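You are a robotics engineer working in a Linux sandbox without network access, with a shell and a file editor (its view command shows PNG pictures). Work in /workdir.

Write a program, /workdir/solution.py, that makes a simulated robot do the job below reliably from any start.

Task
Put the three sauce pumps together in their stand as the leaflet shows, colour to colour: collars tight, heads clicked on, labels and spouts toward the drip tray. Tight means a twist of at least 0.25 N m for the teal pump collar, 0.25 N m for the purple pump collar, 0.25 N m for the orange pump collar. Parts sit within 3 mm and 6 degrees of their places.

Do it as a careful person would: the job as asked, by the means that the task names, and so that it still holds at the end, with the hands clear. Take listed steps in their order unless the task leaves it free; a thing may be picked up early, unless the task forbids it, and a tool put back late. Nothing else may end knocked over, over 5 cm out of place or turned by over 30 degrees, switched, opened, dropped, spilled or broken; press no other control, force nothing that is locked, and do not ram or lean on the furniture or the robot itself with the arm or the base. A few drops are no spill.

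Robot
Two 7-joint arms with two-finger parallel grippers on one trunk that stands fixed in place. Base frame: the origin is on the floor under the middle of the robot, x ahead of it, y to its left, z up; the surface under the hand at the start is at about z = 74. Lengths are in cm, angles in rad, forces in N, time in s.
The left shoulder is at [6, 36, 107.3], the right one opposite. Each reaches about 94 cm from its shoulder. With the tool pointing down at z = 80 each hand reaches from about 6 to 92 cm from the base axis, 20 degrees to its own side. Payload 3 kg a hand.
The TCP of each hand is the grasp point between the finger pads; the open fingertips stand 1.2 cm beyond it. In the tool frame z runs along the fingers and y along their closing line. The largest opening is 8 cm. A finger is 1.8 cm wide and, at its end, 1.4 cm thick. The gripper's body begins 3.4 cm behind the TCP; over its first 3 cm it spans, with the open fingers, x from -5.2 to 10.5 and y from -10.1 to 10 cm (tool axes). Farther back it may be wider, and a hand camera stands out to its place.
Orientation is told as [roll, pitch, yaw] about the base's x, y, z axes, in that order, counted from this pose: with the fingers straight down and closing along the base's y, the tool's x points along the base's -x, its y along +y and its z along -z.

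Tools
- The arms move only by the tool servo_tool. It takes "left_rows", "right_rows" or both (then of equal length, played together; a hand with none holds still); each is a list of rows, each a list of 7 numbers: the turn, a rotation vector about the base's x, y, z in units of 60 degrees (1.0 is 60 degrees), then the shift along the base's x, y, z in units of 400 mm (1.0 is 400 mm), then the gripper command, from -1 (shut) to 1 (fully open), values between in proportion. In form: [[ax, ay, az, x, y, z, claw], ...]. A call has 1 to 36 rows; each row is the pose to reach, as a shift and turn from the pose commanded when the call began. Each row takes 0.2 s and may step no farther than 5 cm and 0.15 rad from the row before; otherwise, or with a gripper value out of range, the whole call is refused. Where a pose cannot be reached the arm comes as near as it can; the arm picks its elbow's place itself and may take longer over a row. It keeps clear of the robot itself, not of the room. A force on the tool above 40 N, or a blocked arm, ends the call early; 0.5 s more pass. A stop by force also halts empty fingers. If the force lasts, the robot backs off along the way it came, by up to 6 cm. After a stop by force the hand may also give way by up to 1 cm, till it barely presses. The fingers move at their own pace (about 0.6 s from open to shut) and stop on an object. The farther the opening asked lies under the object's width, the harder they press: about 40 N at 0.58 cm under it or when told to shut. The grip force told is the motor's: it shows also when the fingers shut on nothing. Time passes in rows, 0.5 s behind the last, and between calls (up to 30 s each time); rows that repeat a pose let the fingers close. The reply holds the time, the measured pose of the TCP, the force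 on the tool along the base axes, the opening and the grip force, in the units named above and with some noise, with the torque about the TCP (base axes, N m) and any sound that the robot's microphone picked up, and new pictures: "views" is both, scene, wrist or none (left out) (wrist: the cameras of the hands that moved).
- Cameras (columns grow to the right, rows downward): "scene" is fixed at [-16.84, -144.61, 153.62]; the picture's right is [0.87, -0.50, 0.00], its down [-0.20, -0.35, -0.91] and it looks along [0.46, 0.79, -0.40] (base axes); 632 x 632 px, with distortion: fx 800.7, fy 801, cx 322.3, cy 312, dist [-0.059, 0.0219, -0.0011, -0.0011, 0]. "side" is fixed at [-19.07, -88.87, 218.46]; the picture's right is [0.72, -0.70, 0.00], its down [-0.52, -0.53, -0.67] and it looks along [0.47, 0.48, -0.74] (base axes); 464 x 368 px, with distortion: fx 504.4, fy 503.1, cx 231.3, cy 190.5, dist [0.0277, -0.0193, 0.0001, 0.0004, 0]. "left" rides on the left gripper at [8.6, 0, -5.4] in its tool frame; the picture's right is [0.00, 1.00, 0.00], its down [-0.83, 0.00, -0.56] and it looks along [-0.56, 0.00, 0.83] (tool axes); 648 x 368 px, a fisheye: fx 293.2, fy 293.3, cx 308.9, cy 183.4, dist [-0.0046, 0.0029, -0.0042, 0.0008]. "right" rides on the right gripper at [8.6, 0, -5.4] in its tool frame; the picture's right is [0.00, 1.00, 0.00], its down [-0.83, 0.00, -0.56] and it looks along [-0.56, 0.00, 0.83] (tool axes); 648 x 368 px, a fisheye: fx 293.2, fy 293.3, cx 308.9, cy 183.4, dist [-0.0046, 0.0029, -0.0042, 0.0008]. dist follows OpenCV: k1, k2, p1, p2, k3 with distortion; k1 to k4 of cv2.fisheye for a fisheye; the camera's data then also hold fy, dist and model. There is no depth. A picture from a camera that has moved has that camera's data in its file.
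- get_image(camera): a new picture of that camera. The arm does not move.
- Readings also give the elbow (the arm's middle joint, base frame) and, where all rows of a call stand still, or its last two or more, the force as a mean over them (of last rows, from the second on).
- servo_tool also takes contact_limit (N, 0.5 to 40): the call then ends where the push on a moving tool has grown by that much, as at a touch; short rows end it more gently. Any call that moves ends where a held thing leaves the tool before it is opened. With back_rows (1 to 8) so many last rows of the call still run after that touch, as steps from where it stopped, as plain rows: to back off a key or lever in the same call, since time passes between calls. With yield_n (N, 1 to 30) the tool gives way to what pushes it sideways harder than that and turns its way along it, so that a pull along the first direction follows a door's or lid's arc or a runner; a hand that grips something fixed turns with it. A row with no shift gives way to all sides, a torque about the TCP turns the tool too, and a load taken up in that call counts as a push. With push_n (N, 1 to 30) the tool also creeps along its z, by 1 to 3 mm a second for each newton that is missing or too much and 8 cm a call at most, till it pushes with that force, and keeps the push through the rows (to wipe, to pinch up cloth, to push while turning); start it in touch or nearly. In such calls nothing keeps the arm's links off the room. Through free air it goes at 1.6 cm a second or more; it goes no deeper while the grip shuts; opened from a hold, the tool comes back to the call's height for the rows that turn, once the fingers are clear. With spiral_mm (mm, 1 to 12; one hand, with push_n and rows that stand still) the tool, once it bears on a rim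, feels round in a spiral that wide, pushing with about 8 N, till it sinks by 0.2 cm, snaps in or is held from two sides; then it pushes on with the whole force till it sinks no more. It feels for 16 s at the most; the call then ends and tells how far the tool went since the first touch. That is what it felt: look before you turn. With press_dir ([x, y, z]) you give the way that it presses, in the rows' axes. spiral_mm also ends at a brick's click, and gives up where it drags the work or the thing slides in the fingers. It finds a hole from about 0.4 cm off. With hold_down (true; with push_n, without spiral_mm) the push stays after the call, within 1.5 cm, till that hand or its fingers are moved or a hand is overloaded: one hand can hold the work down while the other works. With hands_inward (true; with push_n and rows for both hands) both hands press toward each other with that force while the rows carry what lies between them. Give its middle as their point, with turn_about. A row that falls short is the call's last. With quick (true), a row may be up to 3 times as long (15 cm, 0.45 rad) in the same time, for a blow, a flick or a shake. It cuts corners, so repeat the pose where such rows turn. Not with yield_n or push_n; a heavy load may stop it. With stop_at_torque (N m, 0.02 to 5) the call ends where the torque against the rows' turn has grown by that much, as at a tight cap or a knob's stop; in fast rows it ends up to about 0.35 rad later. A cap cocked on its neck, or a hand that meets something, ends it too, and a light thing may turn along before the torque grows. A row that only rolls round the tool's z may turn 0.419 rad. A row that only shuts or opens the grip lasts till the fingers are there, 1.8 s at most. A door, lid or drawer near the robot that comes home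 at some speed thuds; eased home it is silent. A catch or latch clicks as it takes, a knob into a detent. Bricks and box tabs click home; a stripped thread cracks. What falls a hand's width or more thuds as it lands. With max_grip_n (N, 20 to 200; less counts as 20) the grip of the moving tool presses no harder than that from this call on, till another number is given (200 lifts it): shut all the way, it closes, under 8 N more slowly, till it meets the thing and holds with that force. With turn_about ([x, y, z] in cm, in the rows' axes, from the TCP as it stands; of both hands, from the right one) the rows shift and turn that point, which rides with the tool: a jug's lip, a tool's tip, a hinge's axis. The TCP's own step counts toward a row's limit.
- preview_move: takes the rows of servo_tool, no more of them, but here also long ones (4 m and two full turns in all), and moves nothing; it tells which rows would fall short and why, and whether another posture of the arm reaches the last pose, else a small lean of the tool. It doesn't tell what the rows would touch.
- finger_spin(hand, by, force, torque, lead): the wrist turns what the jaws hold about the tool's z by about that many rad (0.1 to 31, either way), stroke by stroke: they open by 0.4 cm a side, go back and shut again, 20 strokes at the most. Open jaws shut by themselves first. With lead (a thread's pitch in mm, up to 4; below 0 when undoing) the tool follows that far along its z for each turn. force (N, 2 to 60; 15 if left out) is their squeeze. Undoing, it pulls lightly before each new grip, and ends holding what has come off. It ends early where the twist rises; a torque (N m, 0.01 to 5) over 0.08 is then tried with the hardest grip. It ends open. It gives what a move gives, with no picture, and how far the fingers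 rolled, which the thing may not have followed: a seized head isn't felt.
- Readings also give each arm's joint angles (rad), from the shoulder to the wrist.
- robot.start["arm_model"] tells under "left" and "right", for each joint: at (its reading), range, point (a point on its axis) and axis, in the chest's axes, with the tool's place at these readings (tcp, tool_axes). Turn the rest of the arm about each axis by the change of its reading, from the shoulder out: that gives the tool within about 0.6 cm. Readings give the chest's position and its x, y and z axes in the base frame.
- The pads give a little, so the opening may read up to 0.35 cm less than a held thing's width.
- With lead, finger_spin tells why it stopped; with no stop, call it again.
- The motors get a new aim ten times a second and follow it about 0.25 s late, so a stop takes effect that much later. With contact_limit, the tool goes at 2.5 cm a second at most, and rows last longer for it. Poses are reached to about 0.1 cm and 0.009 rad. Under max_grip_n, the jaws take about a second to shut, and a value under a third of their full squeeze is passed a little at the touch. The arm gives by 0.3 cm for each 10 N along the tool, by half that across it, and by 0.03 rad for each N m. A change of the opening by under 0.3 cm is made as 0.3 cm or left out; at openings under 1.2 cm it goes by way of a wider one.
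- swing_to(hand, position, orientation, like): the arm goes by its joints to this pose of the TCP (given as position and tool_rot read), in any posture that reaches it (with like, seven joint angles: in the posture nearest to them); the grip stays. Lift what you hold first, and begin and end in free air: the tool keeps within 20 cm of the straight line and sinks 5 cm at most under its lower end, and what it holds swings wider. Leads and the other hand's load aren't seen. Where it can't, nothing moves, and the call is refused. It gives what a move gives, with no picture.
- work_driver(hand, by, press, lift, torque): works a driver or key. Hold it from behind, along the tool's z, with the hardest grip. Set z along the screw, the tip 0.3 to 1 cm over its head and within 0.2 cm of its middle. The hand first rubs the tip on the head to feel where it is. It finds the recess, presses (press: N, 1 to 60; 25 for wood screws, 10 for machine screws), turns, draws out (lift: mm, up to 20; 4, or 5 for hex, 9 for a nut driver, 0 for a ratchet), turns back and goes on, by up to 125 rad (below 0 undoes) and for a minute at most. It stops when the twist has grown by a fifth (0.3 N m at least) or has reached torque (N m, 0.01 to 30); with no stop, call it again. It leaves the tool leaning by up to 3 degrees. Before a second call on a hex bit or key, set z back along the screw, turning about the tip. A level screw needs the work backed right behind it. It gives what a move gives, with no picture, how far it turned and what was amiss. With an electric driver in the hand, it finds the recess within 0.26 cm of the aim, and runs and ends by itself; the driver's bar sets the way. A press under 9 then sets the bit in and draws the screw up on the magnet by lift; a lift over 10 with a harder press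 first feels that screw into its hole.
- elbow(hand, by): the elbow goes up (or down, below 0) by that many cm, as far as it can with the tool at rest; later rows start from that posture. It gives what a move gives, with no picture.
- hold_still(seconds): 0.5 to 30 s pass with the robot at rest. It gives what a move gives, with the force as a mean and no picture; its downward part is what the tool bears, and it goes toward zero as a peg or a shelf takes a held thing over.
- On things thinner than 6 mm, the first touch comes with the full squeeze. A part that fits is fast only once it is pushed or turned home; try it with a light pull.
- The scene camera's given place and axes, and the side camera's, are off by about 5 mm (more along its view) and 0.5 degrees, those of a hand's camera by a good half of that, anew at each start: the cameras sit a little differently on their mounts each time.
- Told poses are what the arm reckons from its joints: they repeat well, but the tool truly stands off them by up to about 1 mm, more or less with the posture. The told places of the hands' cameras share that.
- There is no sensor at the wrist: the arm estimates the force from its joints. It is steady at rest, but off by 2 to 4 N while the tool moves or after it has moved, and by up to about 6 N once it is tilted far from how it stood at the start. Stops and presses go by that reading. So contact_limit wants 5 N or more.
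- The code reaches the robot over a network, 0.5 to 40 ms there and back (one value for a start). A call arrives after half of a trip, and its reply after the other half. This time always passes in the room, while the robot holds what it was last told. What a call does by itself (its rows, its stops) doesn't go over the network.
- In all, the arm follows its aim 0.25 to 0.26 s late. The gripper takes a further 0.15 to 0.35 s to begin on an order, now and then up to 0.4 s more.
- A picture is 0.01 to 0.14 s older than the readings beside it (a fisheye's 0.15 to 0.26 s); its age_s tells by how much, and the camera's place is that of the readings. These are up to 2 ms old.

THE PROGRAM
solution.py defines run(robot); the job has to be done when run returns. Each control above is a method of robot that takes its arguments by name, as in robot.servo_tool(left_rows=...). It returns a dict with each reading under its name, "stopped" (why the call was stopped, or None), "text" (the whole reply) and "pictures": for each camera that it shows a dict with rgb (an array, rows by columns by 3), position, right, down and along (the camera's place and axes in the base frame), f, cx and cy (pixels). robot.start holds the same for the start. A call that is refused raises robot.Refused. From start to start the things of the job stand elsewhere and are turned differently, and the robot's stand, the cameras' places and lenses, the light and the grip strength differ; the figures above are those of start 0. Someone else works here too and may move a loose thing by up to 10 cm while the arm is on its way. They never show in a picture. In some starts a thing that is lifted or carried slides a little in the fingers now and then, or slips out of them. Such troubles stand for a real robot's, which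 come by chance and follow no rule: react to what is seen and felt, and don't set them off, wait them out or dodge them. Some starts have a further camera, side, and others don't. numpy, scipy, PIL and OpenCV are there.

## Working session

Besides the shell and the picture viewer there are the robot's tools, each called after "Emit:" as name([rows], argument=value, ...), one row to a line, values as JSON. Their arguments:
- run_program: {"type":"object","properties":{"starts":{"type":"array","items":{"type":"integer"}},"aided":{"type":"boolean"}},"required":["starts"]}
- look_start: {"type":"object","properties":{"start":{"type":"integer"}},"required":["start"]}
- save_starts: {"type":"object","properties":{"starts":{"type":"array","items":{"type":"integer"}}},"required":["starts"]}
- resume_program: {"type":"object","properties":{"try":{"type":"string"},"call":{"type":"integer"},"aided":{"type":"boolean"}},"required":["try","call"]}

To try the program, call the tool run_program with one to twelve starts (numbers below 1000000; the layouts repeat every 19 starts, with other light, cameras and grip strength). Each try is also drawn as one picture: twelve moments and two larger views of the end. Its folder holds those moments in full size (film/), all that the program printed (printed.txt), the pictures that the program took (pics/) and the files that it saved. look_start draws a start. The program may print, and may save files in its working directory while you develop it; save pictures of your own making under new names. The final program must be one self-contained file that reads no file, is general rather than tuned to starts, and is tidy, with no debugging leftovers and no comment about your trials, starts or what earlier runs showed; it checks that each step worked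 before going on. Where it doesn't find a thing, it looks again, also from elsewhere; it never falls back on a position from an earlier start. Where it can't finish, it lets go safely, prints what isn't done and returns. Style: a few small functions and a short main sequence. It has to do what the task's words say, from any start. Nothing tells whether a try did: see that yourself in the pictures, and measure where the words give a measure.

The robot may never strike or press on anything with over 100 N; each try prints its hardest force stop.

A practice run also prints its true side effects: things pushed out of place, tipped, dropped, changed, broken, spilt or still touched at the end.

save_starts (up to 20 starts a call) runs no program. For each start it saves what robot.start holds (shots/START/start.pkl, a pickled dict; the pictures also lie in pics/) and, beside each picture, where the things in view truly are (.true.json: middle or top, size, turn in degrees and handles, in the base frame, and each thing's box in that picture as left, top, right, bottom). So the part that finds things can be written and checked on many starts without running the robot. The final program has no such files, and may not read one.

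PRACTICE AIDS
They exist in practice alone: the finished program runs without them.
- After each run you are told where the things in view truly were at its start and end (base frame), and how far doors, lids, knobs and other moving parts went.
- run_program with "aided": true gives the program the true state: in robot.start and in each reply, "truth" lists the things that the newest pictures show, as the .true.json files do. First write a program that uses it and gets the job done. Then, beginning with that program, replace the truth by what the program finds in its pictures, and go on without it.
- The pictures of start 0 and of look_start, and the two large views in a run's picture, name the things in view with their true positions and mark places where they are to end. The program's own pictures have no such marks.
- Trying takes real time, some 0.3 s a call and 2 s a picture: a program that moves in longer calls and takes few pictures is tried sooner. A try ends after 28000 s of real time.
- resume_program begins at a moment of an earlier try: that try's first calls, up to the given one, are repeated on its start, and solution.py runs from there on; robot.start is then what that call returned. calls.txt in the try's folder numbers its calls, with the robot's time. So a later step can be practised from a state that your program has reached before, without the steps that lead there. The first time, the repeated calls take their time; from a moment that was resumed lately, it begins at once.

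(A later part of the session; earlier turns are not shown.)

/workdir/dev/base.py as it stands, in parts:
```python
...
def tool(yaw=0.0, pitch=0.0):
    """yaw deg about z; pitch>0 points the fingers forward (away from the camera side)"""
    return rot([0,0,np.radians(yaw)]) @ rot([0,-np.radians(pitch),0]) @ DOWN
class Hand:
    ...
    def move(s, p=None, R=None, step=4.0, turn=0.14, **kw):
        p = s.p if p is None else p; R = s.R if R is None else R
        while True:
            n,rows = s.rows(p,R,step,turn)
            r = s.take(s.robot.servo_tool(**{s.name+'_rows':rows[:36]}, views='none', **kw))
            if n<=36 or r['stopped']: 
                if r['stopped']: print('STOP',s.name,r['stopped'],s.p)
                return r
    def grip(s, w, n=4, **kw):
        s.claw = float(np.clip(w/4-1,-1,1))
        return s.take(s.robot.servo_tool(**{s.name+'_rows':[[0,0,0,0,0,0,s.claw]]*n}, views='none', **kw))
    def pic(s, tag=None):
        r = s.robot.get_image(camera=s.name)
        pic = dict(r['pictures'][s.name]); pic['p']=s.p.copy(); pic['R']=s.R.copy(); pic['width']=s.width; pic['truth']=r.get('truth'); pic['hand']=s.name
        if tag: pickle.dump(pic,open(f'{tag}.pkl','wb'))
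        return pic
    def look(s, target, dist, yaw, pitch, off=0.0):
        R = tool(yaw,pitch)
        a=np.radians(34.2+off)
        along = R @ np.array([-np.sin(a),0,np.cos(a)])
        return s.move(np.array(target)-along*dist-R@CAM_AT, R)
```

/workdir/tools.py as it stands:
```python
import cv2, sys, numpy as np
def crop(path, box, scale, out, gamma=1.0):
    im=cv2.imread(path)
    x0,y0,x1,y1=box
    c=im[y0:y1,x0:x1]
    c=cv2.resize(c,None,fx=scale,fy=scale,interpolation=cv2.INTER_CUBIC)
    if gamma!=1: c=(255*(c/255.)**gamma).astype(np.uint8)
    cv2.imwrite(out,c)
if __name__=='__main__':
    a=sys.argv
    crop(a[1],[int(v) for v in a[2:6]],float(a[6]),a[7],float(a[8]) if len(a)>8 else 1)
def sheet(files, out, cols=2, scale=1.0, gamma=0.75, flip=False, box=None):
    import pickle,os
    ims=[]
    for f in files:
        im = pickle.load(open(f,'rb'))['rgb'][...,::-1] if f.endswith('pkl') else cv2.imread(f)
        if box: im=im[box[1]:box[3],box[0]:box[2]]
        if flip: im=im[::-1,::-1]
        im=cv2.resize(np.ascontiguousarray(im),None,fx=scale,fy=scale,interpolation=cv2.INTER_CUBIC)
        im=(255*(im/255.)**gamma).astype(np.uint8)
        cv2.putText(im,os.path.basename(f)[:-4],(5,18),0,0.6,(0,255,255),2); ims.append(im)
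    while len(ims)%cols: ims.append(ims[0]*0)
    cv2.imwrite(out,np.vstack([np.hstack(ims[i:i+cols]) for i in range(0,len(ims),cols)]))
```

View /workdir/tmp/a.png

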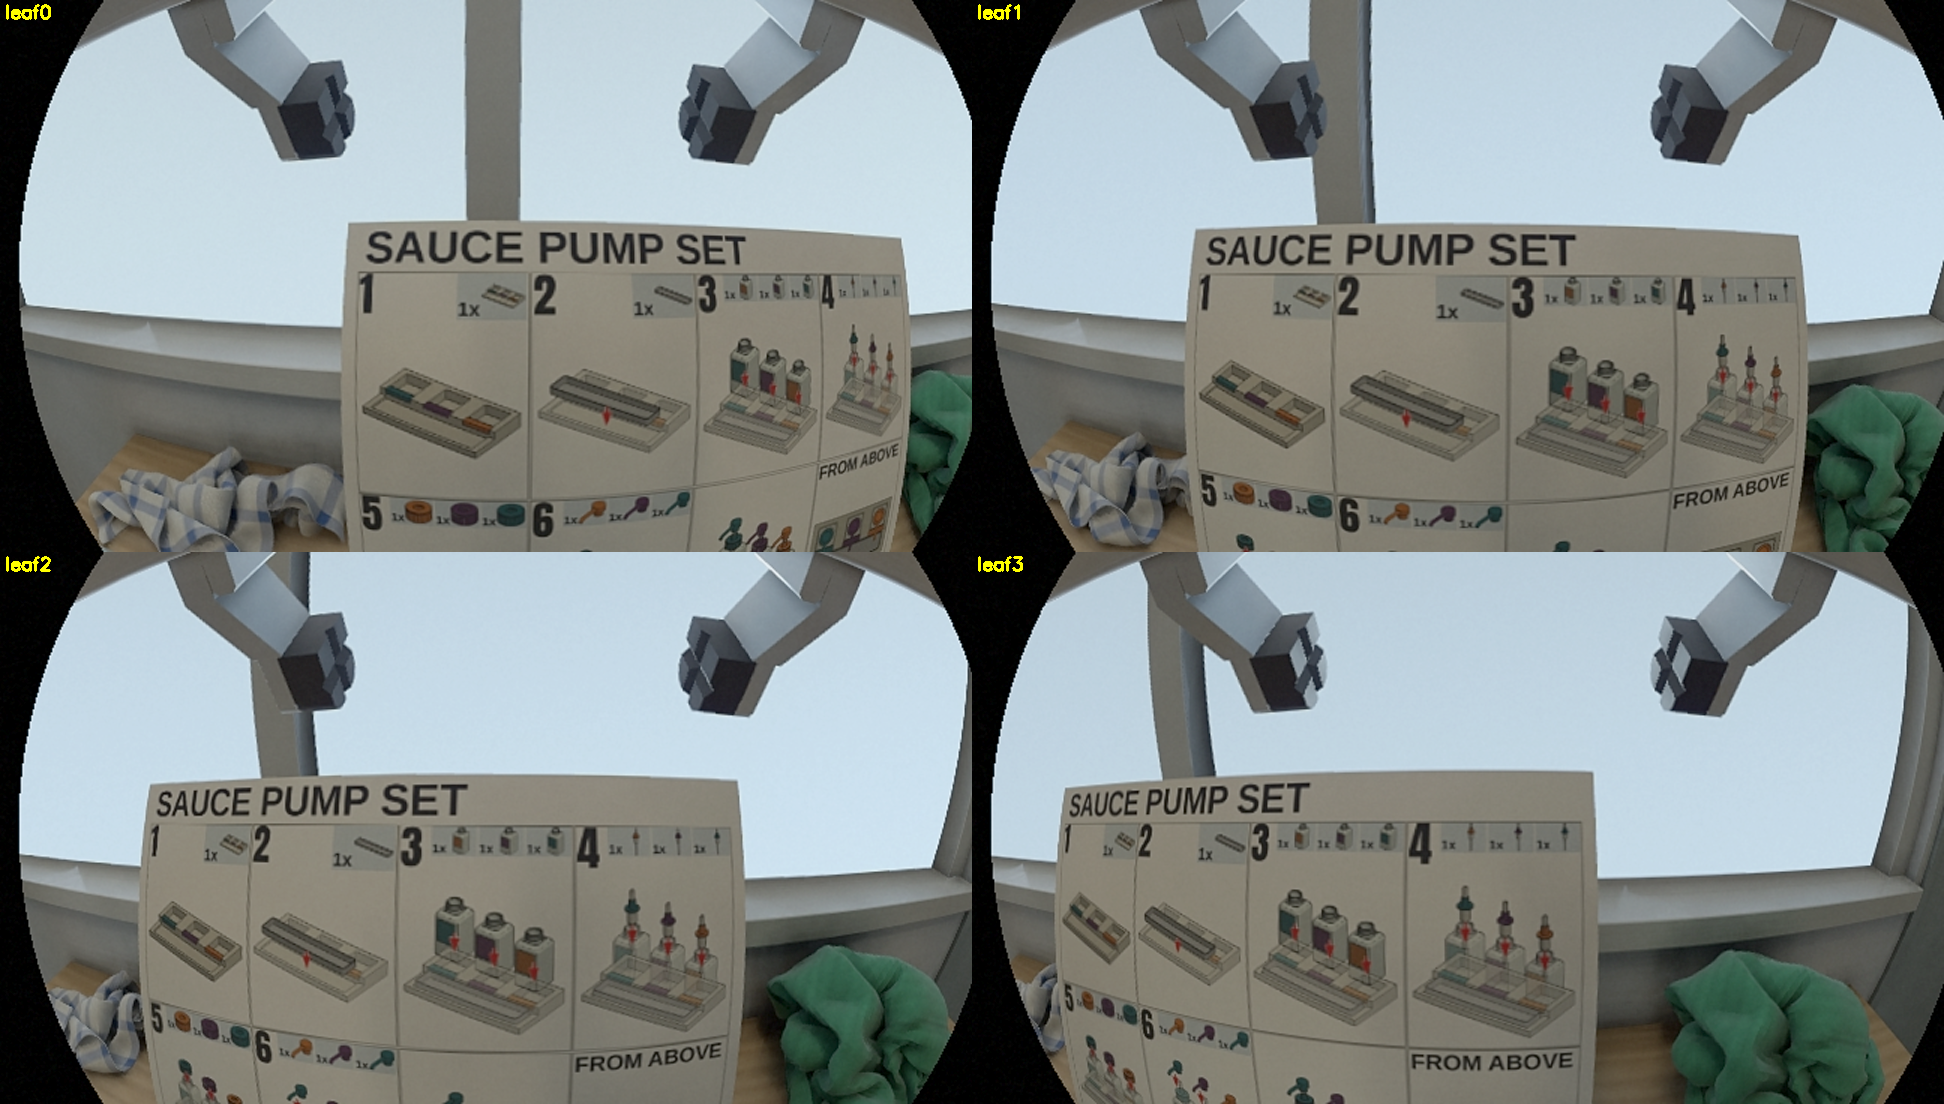

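View /workdir/tmp/b.png

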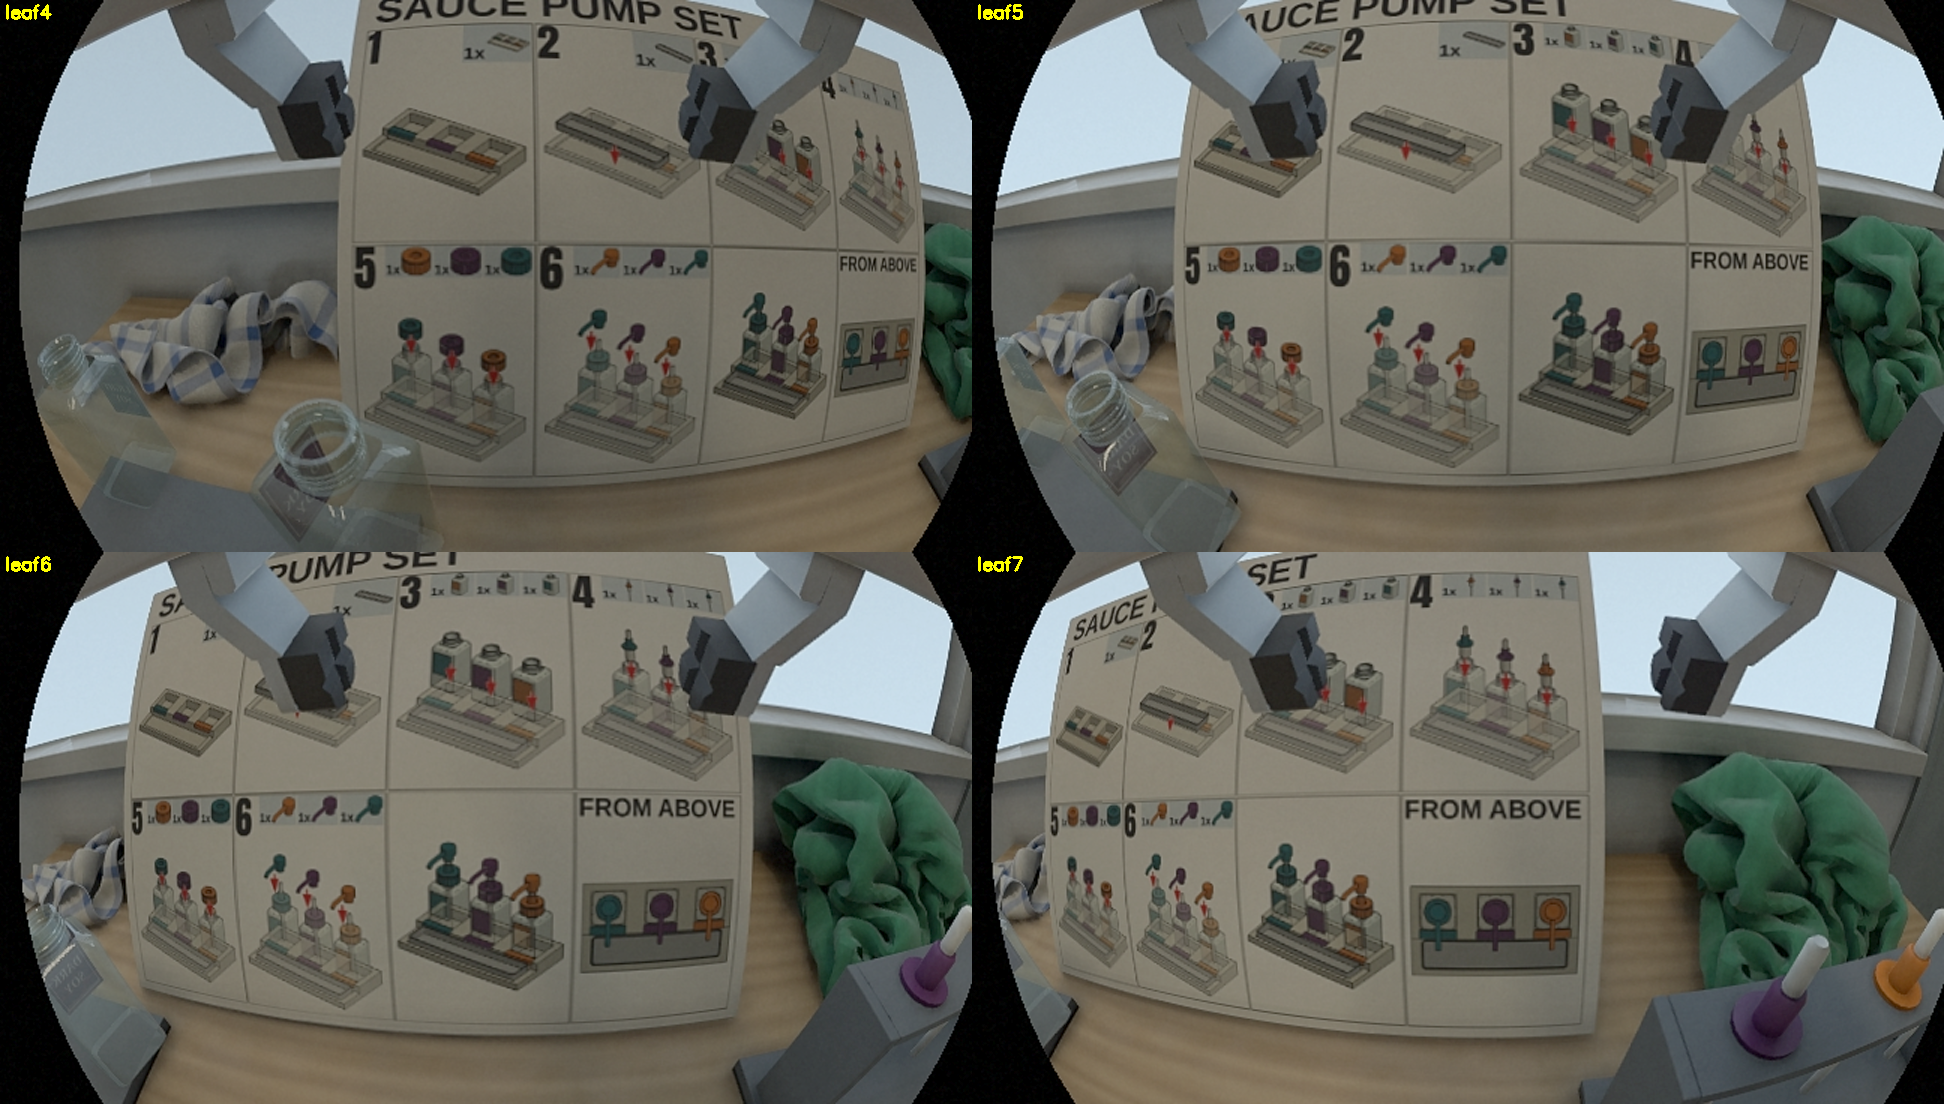

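View /workdir/tmp/c.png

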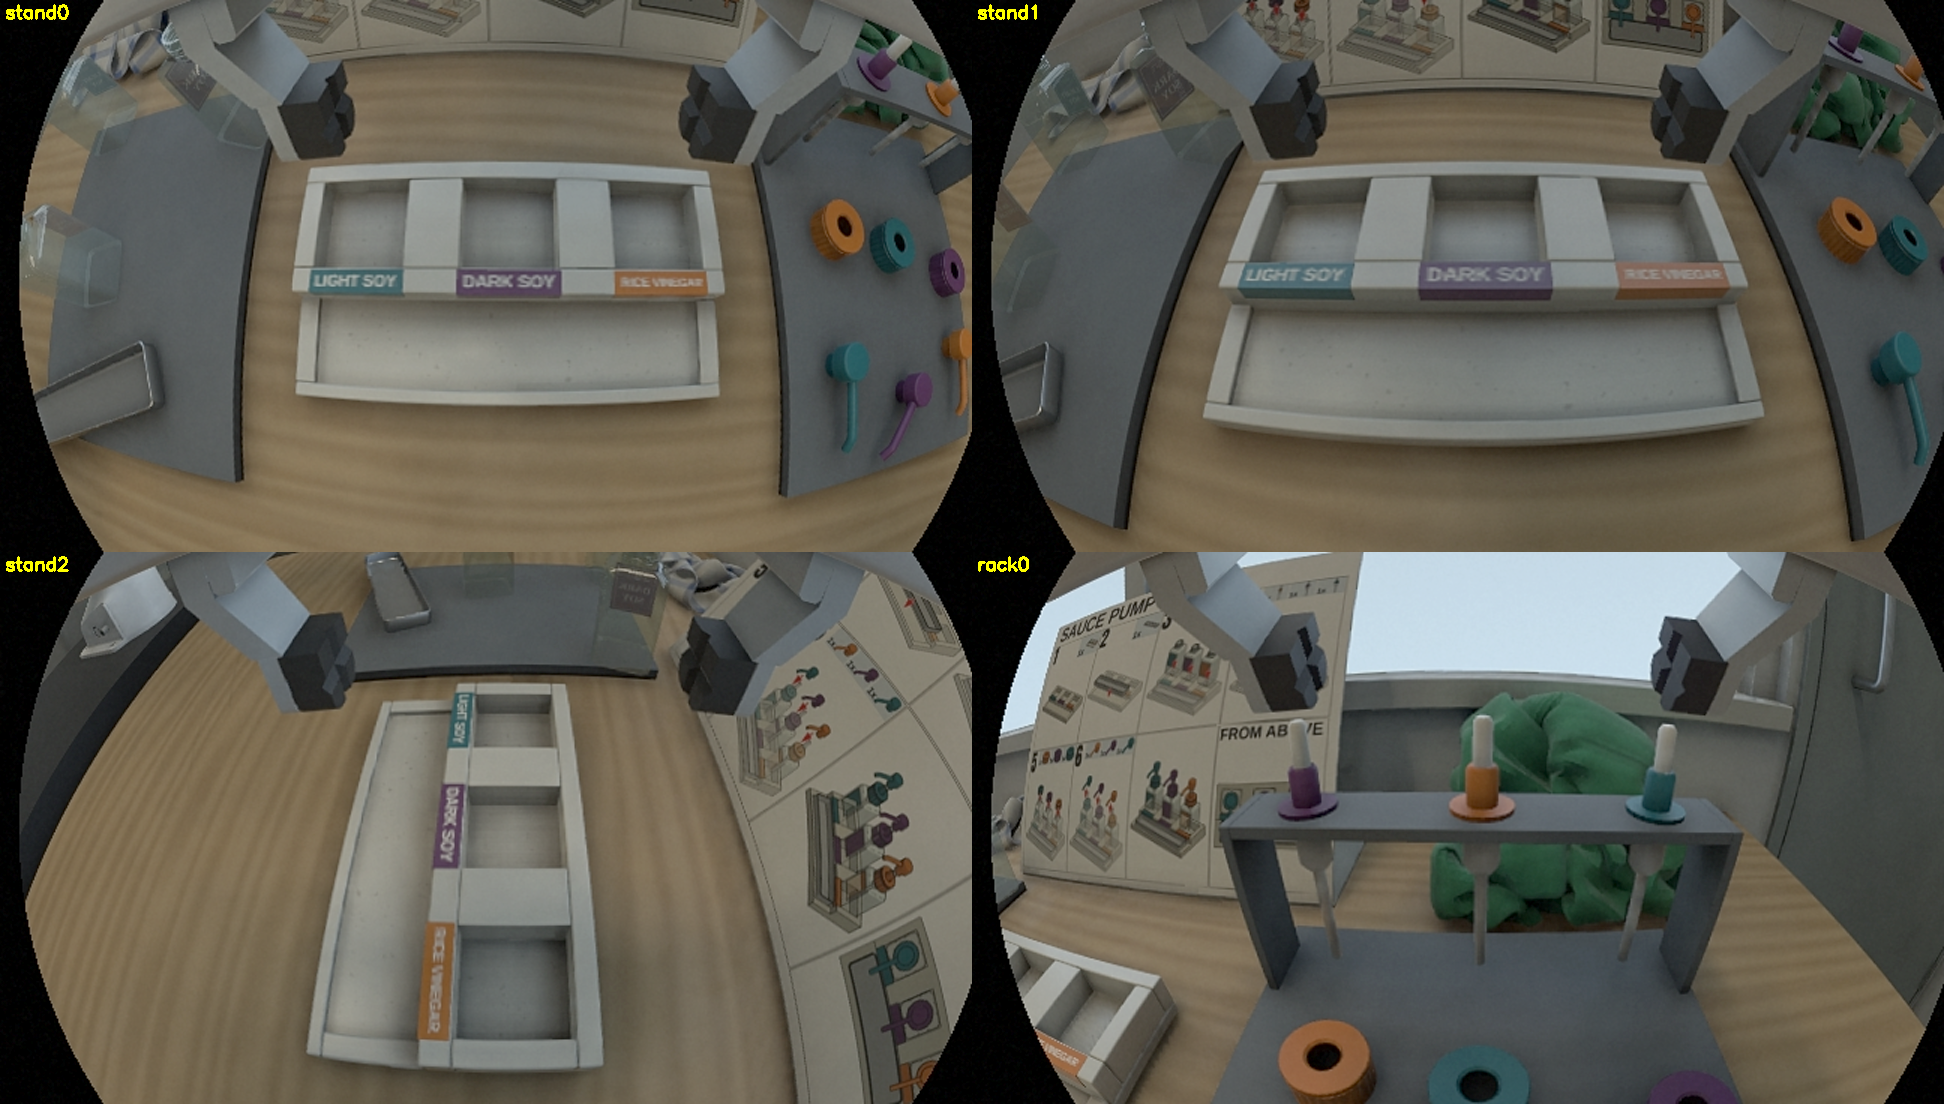

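View /workdir/tmp/d.png

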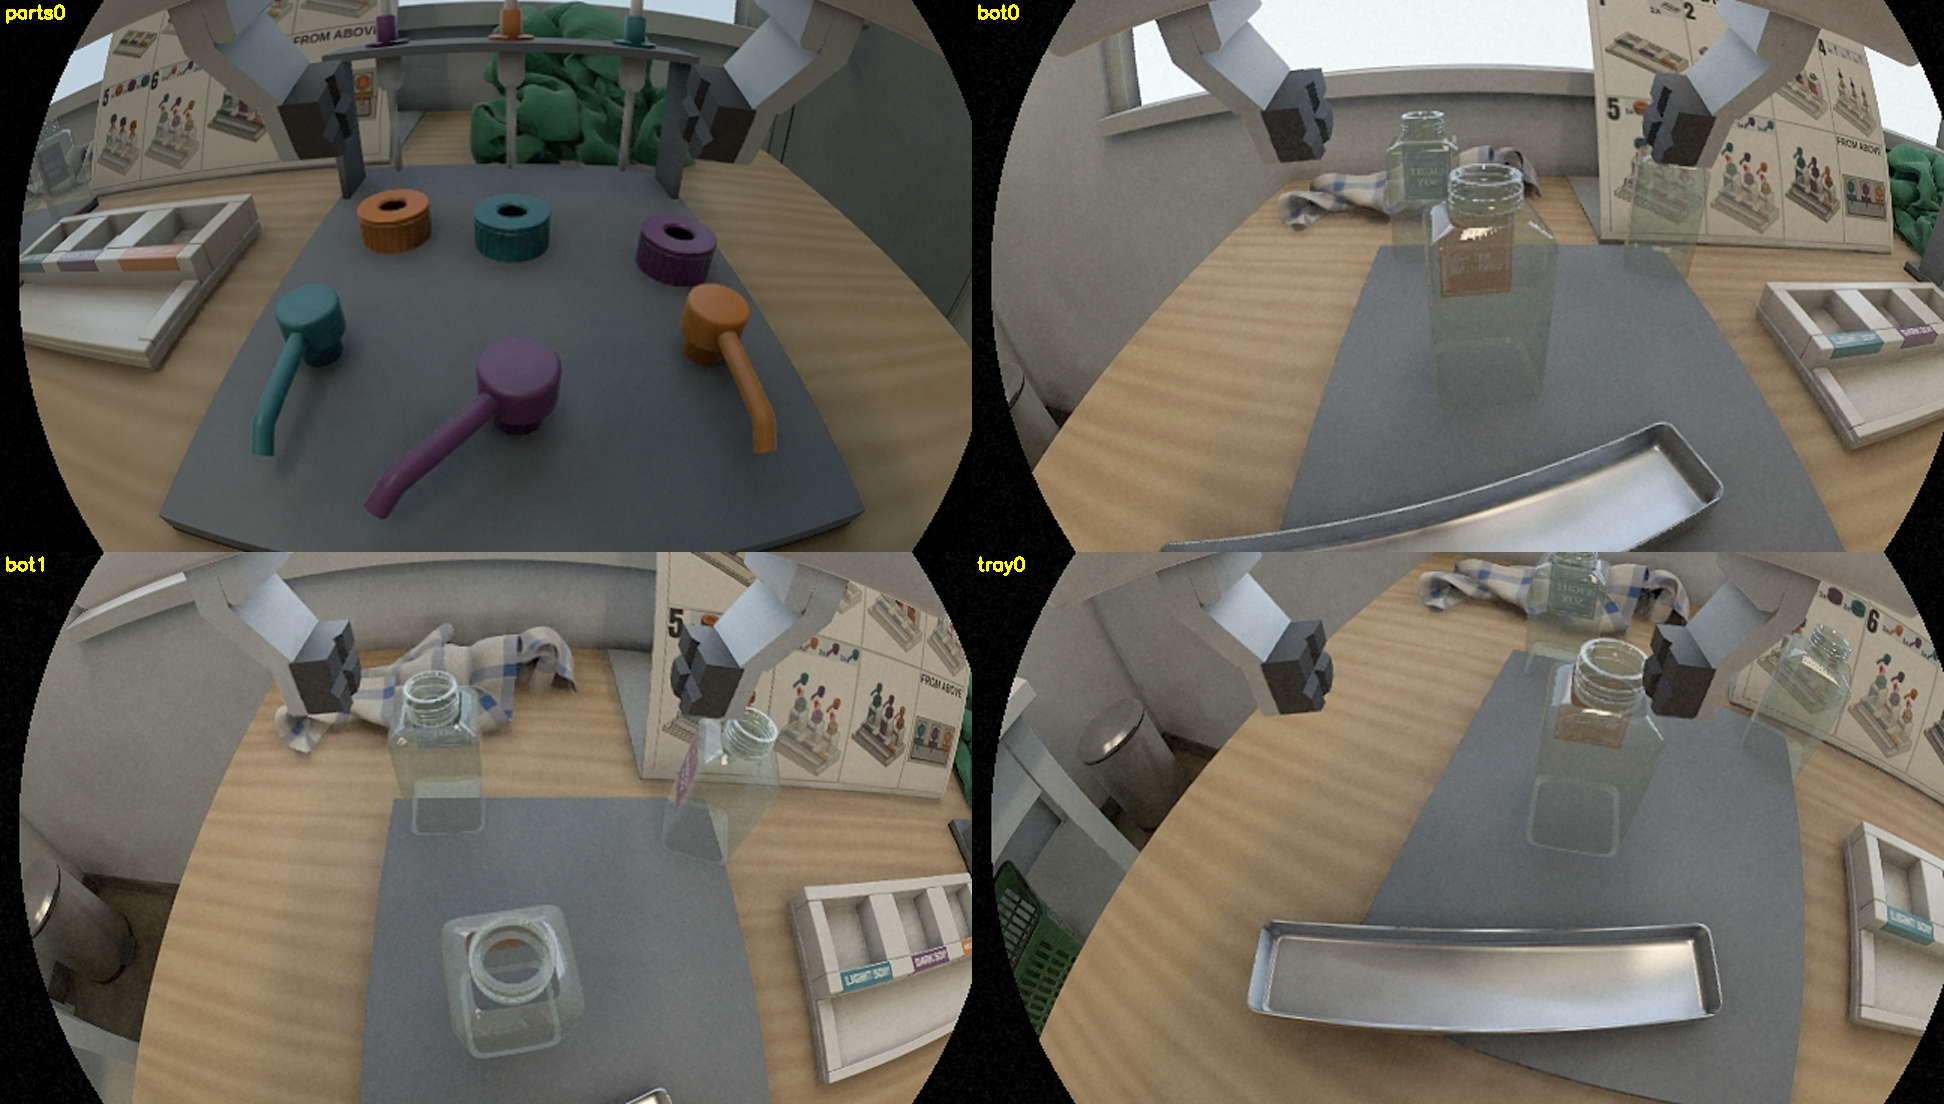

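```bash
cd /workdir; cat > dev/ex2.py <<'EOF'
def run(robot):
    L,H = Hand(robot,'left'),Hand(robot,'right')
    def shot(h,tag):
        h.move(); h.pic(tag)
    L.move([50,35,105])
    for i,(yaw,pitch,d) in enumerate([(0,-15,24),(45,0,24),(90,-10,24),(150,-20,26),(-45,-10,24),(-80,-20,24),(0,15,24)]):
        H.look([67,-9,76],d,yaw,pitch,off=-8); 
        if i==0: a=H.pic(); b=H.pic(); print(a['position'],b['position'],H.last['text'])
        shot(H,f'sR{i}')
    H.move([55,-30,100],tool())
    # parts close
    H.look([78,-39,85],12,0,40,off=-10); shot(H,'tube0')
    H.look([78,-39,82],14,0,40,off=0); shot(H,'tube1')
    H.move(H.p+[0,0,8])
    H.look([78,-39,86],16,60,0,off=-5); shot(H,'tube2')
    H.look([78,-39,86],16,-50,0,off=-5); shot(H,'tube3')
    H.move([60,-35,100],tool())
    H.look([69.8,-39,76],15,0,-10,off=-10); shot(H,'col0')
    H.look([69.8,-39,76],17,0,25,off=0); shot(H,'col1')
    H.look([59,-31.2,76],14,0,-10,off=-10); shot(H,'head0')
    H.look([59,-31.2,76],14,-90,10,off=0); shot(H,'head1')
    H.look([59,-31.2,76],16,-90,25,off=5); shot(H,'head2')
    H.move([50,-35,105],tool())
    for i,(yaw,pitch,d) in enumerate([(0,-15,24),(-45,0,24),(-90,-10,24),(-150,-20,26),(45,-10,24),(80,-20,24),(0,15,24)]):
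        L.look([67,-9,76],d,yaw,pitch,off=-8); shot(L,f'sL{i}')
    L.move([55,24,105],tool())
    for i,(yaw,pitch,d) in enumerate([(10,0,17),(10,30,17),(-80,10,17),(-170,0,17),(100,10,17),(55,-20,16)]):
        L.move(L.p+[0,0,5])
        L.look([67.3,24.1,82],d,yaw,pitch,off=-5); shot(L,f'bot{i}')
    L.move([55,24,105],tool())
    for i,(yaw,pitch,d) in enumerate([(21,-20,18),(21,15,18),(-69,0,20),(100,0,20)]):
        L.look([56.4,25.3,76],d,yaw,pitch,off=-8); shot(L,f'tray{i}')
    # look at the right gripper with the left camera
    L.move([45,25,110],tool())
    H.move([55,-8,100],tool(90))
    L.look([55,-8,102],22,-90,45,off=-15); shot(L,'grip0'); print(H.p,L.p)
    H.grip(3); shot(L,'grip1'); shot(H,'self3'); print(H.width)
    H.grip(0); shot(L,'grip2'); shot(H,'self0'); print(H.width)
    H.grip(8)
    L.look([55,-8,104],32,-90,45,off=-15)
    H.move([55,-8,100],tool(0)); shot(L,'grip3')
EOF
cat dev/base.py dev/ex2.py > solution.py
```

```text
(no output)
```

Emit:
run_program(starts=[0], aided=true)

```text
start 0: the program ran to its end; ended at 110 s after 134 calls; force stops 0; side effects: none; picture: runs/005_start0/film.png
truly, at the start (base frame, cm): teal tasting bottle middle [81.6, 28.6, 80.6], turned 94.0 degrees; teal pump tube middle [77.8, -46.8, 82.8], turned 90.0 degrees; purple tasting bottle middle [79.7, 10.5, 80.6], turned 163.0 degrees; purple pump tube middle [77.8, -31.2, 82.8], turned 90.0 degrees; orange tasting bottle middle [67.3, 24.1, 80.6], turned 100.0 degrees; orange pump tube middle [77.8, -39.0, 82.8], turned 90.0 degrees; steel drip tray middle [56.4, 25.3, 76.0], turned 111.0 degrees; teal pump collar middle [69.8, -39.0, 76.2], turned 90.0 degrees; teal pump head middle [58.9, -31.2, 76.5], turned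 -90.0 degrees; purple pump collar middle [67.7, -47.4, 76.2], turned 146.0 degrees; purple pump head middle [56.8, -37.5, 76.5], turned -132.0 degrees; orange pump collar middle [70.7, -32.5, 76.2], turned 126.0 degrees; orange pump head middle [59.0, -46.8, 76.5], turned -90.0 degrees; grey bottle board middle [68.1, 20.5, 74.6], turned -89.0 degrees; grey parts board middle [67.3, -39.0, 79.6], turned -90.0 degrees; pump stand middle [67.0, -9.0, 75.5], turned -90.0 degrees
truly, at the end (base frame, cm): teal tasting bottle middle [81.6, 28.6, 80.6], turned 94.0 degrees; teal pump tube middle [77.8, -46.8, 82.8], turned 90.0 degrees; purple tasting bottle middle [79.7, 10.5, 80.6], turned 163.0 degrees; purple pump tube middle [77.8, -31.2, 82.8], turned 90.0 degrees; orange tasting bottle middle [67.3, 24.1, 80.6], turned 100.0 degrees; orange pump tube middle [77.8, -39.0, 82.8], turned 90.0 degrees; steel drip tray middle [56.4, 25.3, 76.0], turned 111.0 degrees; teal pump collar middle [69.8, -39.0, 76.2], turned 90.0 degrees; teal pump head middle [58.9, -31.2, 76.5], turned -90.0 degrees; purple pump collar middle [67.7, -47.4, 76.2], turned 146.0 degrees; purple pump head middle [56.8, -37.5, 76.5], turned -132.0 degrees; orange pump collar middle [70.7, -32.5, 76.2], turned 126.0 degrees; orange pump head middle [59.0, -46.8, 76.5], turned -90.0 degrees; grey parts board middle [67.3, -39.0, 79.6], turned -90.0 degrees; pump stand middle [67.0, -9.0, 75.5], turned -90.0 degrees; green staff t-shirt middle [93.5, -46.3, 78.6], its own corners (two of the hem, then the upper outer ends) [[83.6, -42.1, 74.2], [86.8, -43.9, 74.1], [83.8, -50.3, 77.1], [83.9, -48.9, 74.4]], the middle of its top edge [99.3, -48.5, 81.8], 12% lying open
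[62.32 -9.03 99.52] [62.32 -9.   99.51] time: 3.7
left_position: [49.93, 34.97, 105.04]
left_tool_rot: [0.0, 0.0, 0.0]
left_ft_force: [-0.6, -0.4, -0.3]
left_moment: [-0.09, 0.15, 0.06]
left_gripper_width: 8.01
left_grip_force: 0.0
left_joint angles: [0.103, -0.3, -0.077, 2.452, -0.028, 0.99, 0.045]
left_elbow: [4.58, 36.79, 139.9]
right_position: [69.21, -9.06, 92.0]
right_tool_rot: [-0.004, 0.269, -0.003]
right_ft_force: [-1.4, -1.1, 0.3]
right_moment: [-0.04, -0.24, -0.08]
right_gripper_width: 8.01
right_grip_force: 0.1
right_joint angles: [0.241, 0.757, 0.194, 1.309, -0.033, 1.333, 0.414]
right_elbow: [32.42, -27.9, 124.71]
right joints allow a turn about the tool's z of: [1.745, -4.363]
chest position: [-0.02, -0.01, 107.32]
chest axes: [[1.0, 0.0, 0.0002], [0.0, 1.0, 0.0001], [-0.0002, -0.0001, 1.0]]
[ 58.61 -27.2   82.64] [ 54.98   1.92 113.84]
3.01
0.0
```

```bash
cd /workdir; python3 -c "
from tools import *
d='runs/005_start0/'
sheet([d+f'{i}.pkl' for i in 'grip0 grip1 grip2 grip3 self3 self0'.split()],'tmp/a.png',2,1.5,flip=True)
sheet([d+f'bot{i}.pkl' for i in range(6)],'tmp/b.png',3,2,flip=True,box=(160,0,460,368))
sheet([d+f'{i}.pkl' for i in 'tube0 tube1 col0 col1 head1 head2'.split()],'tmp/c.png',3,2,flip=True,box=(160,0,460,368))
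"
```

```text
(no output)
```

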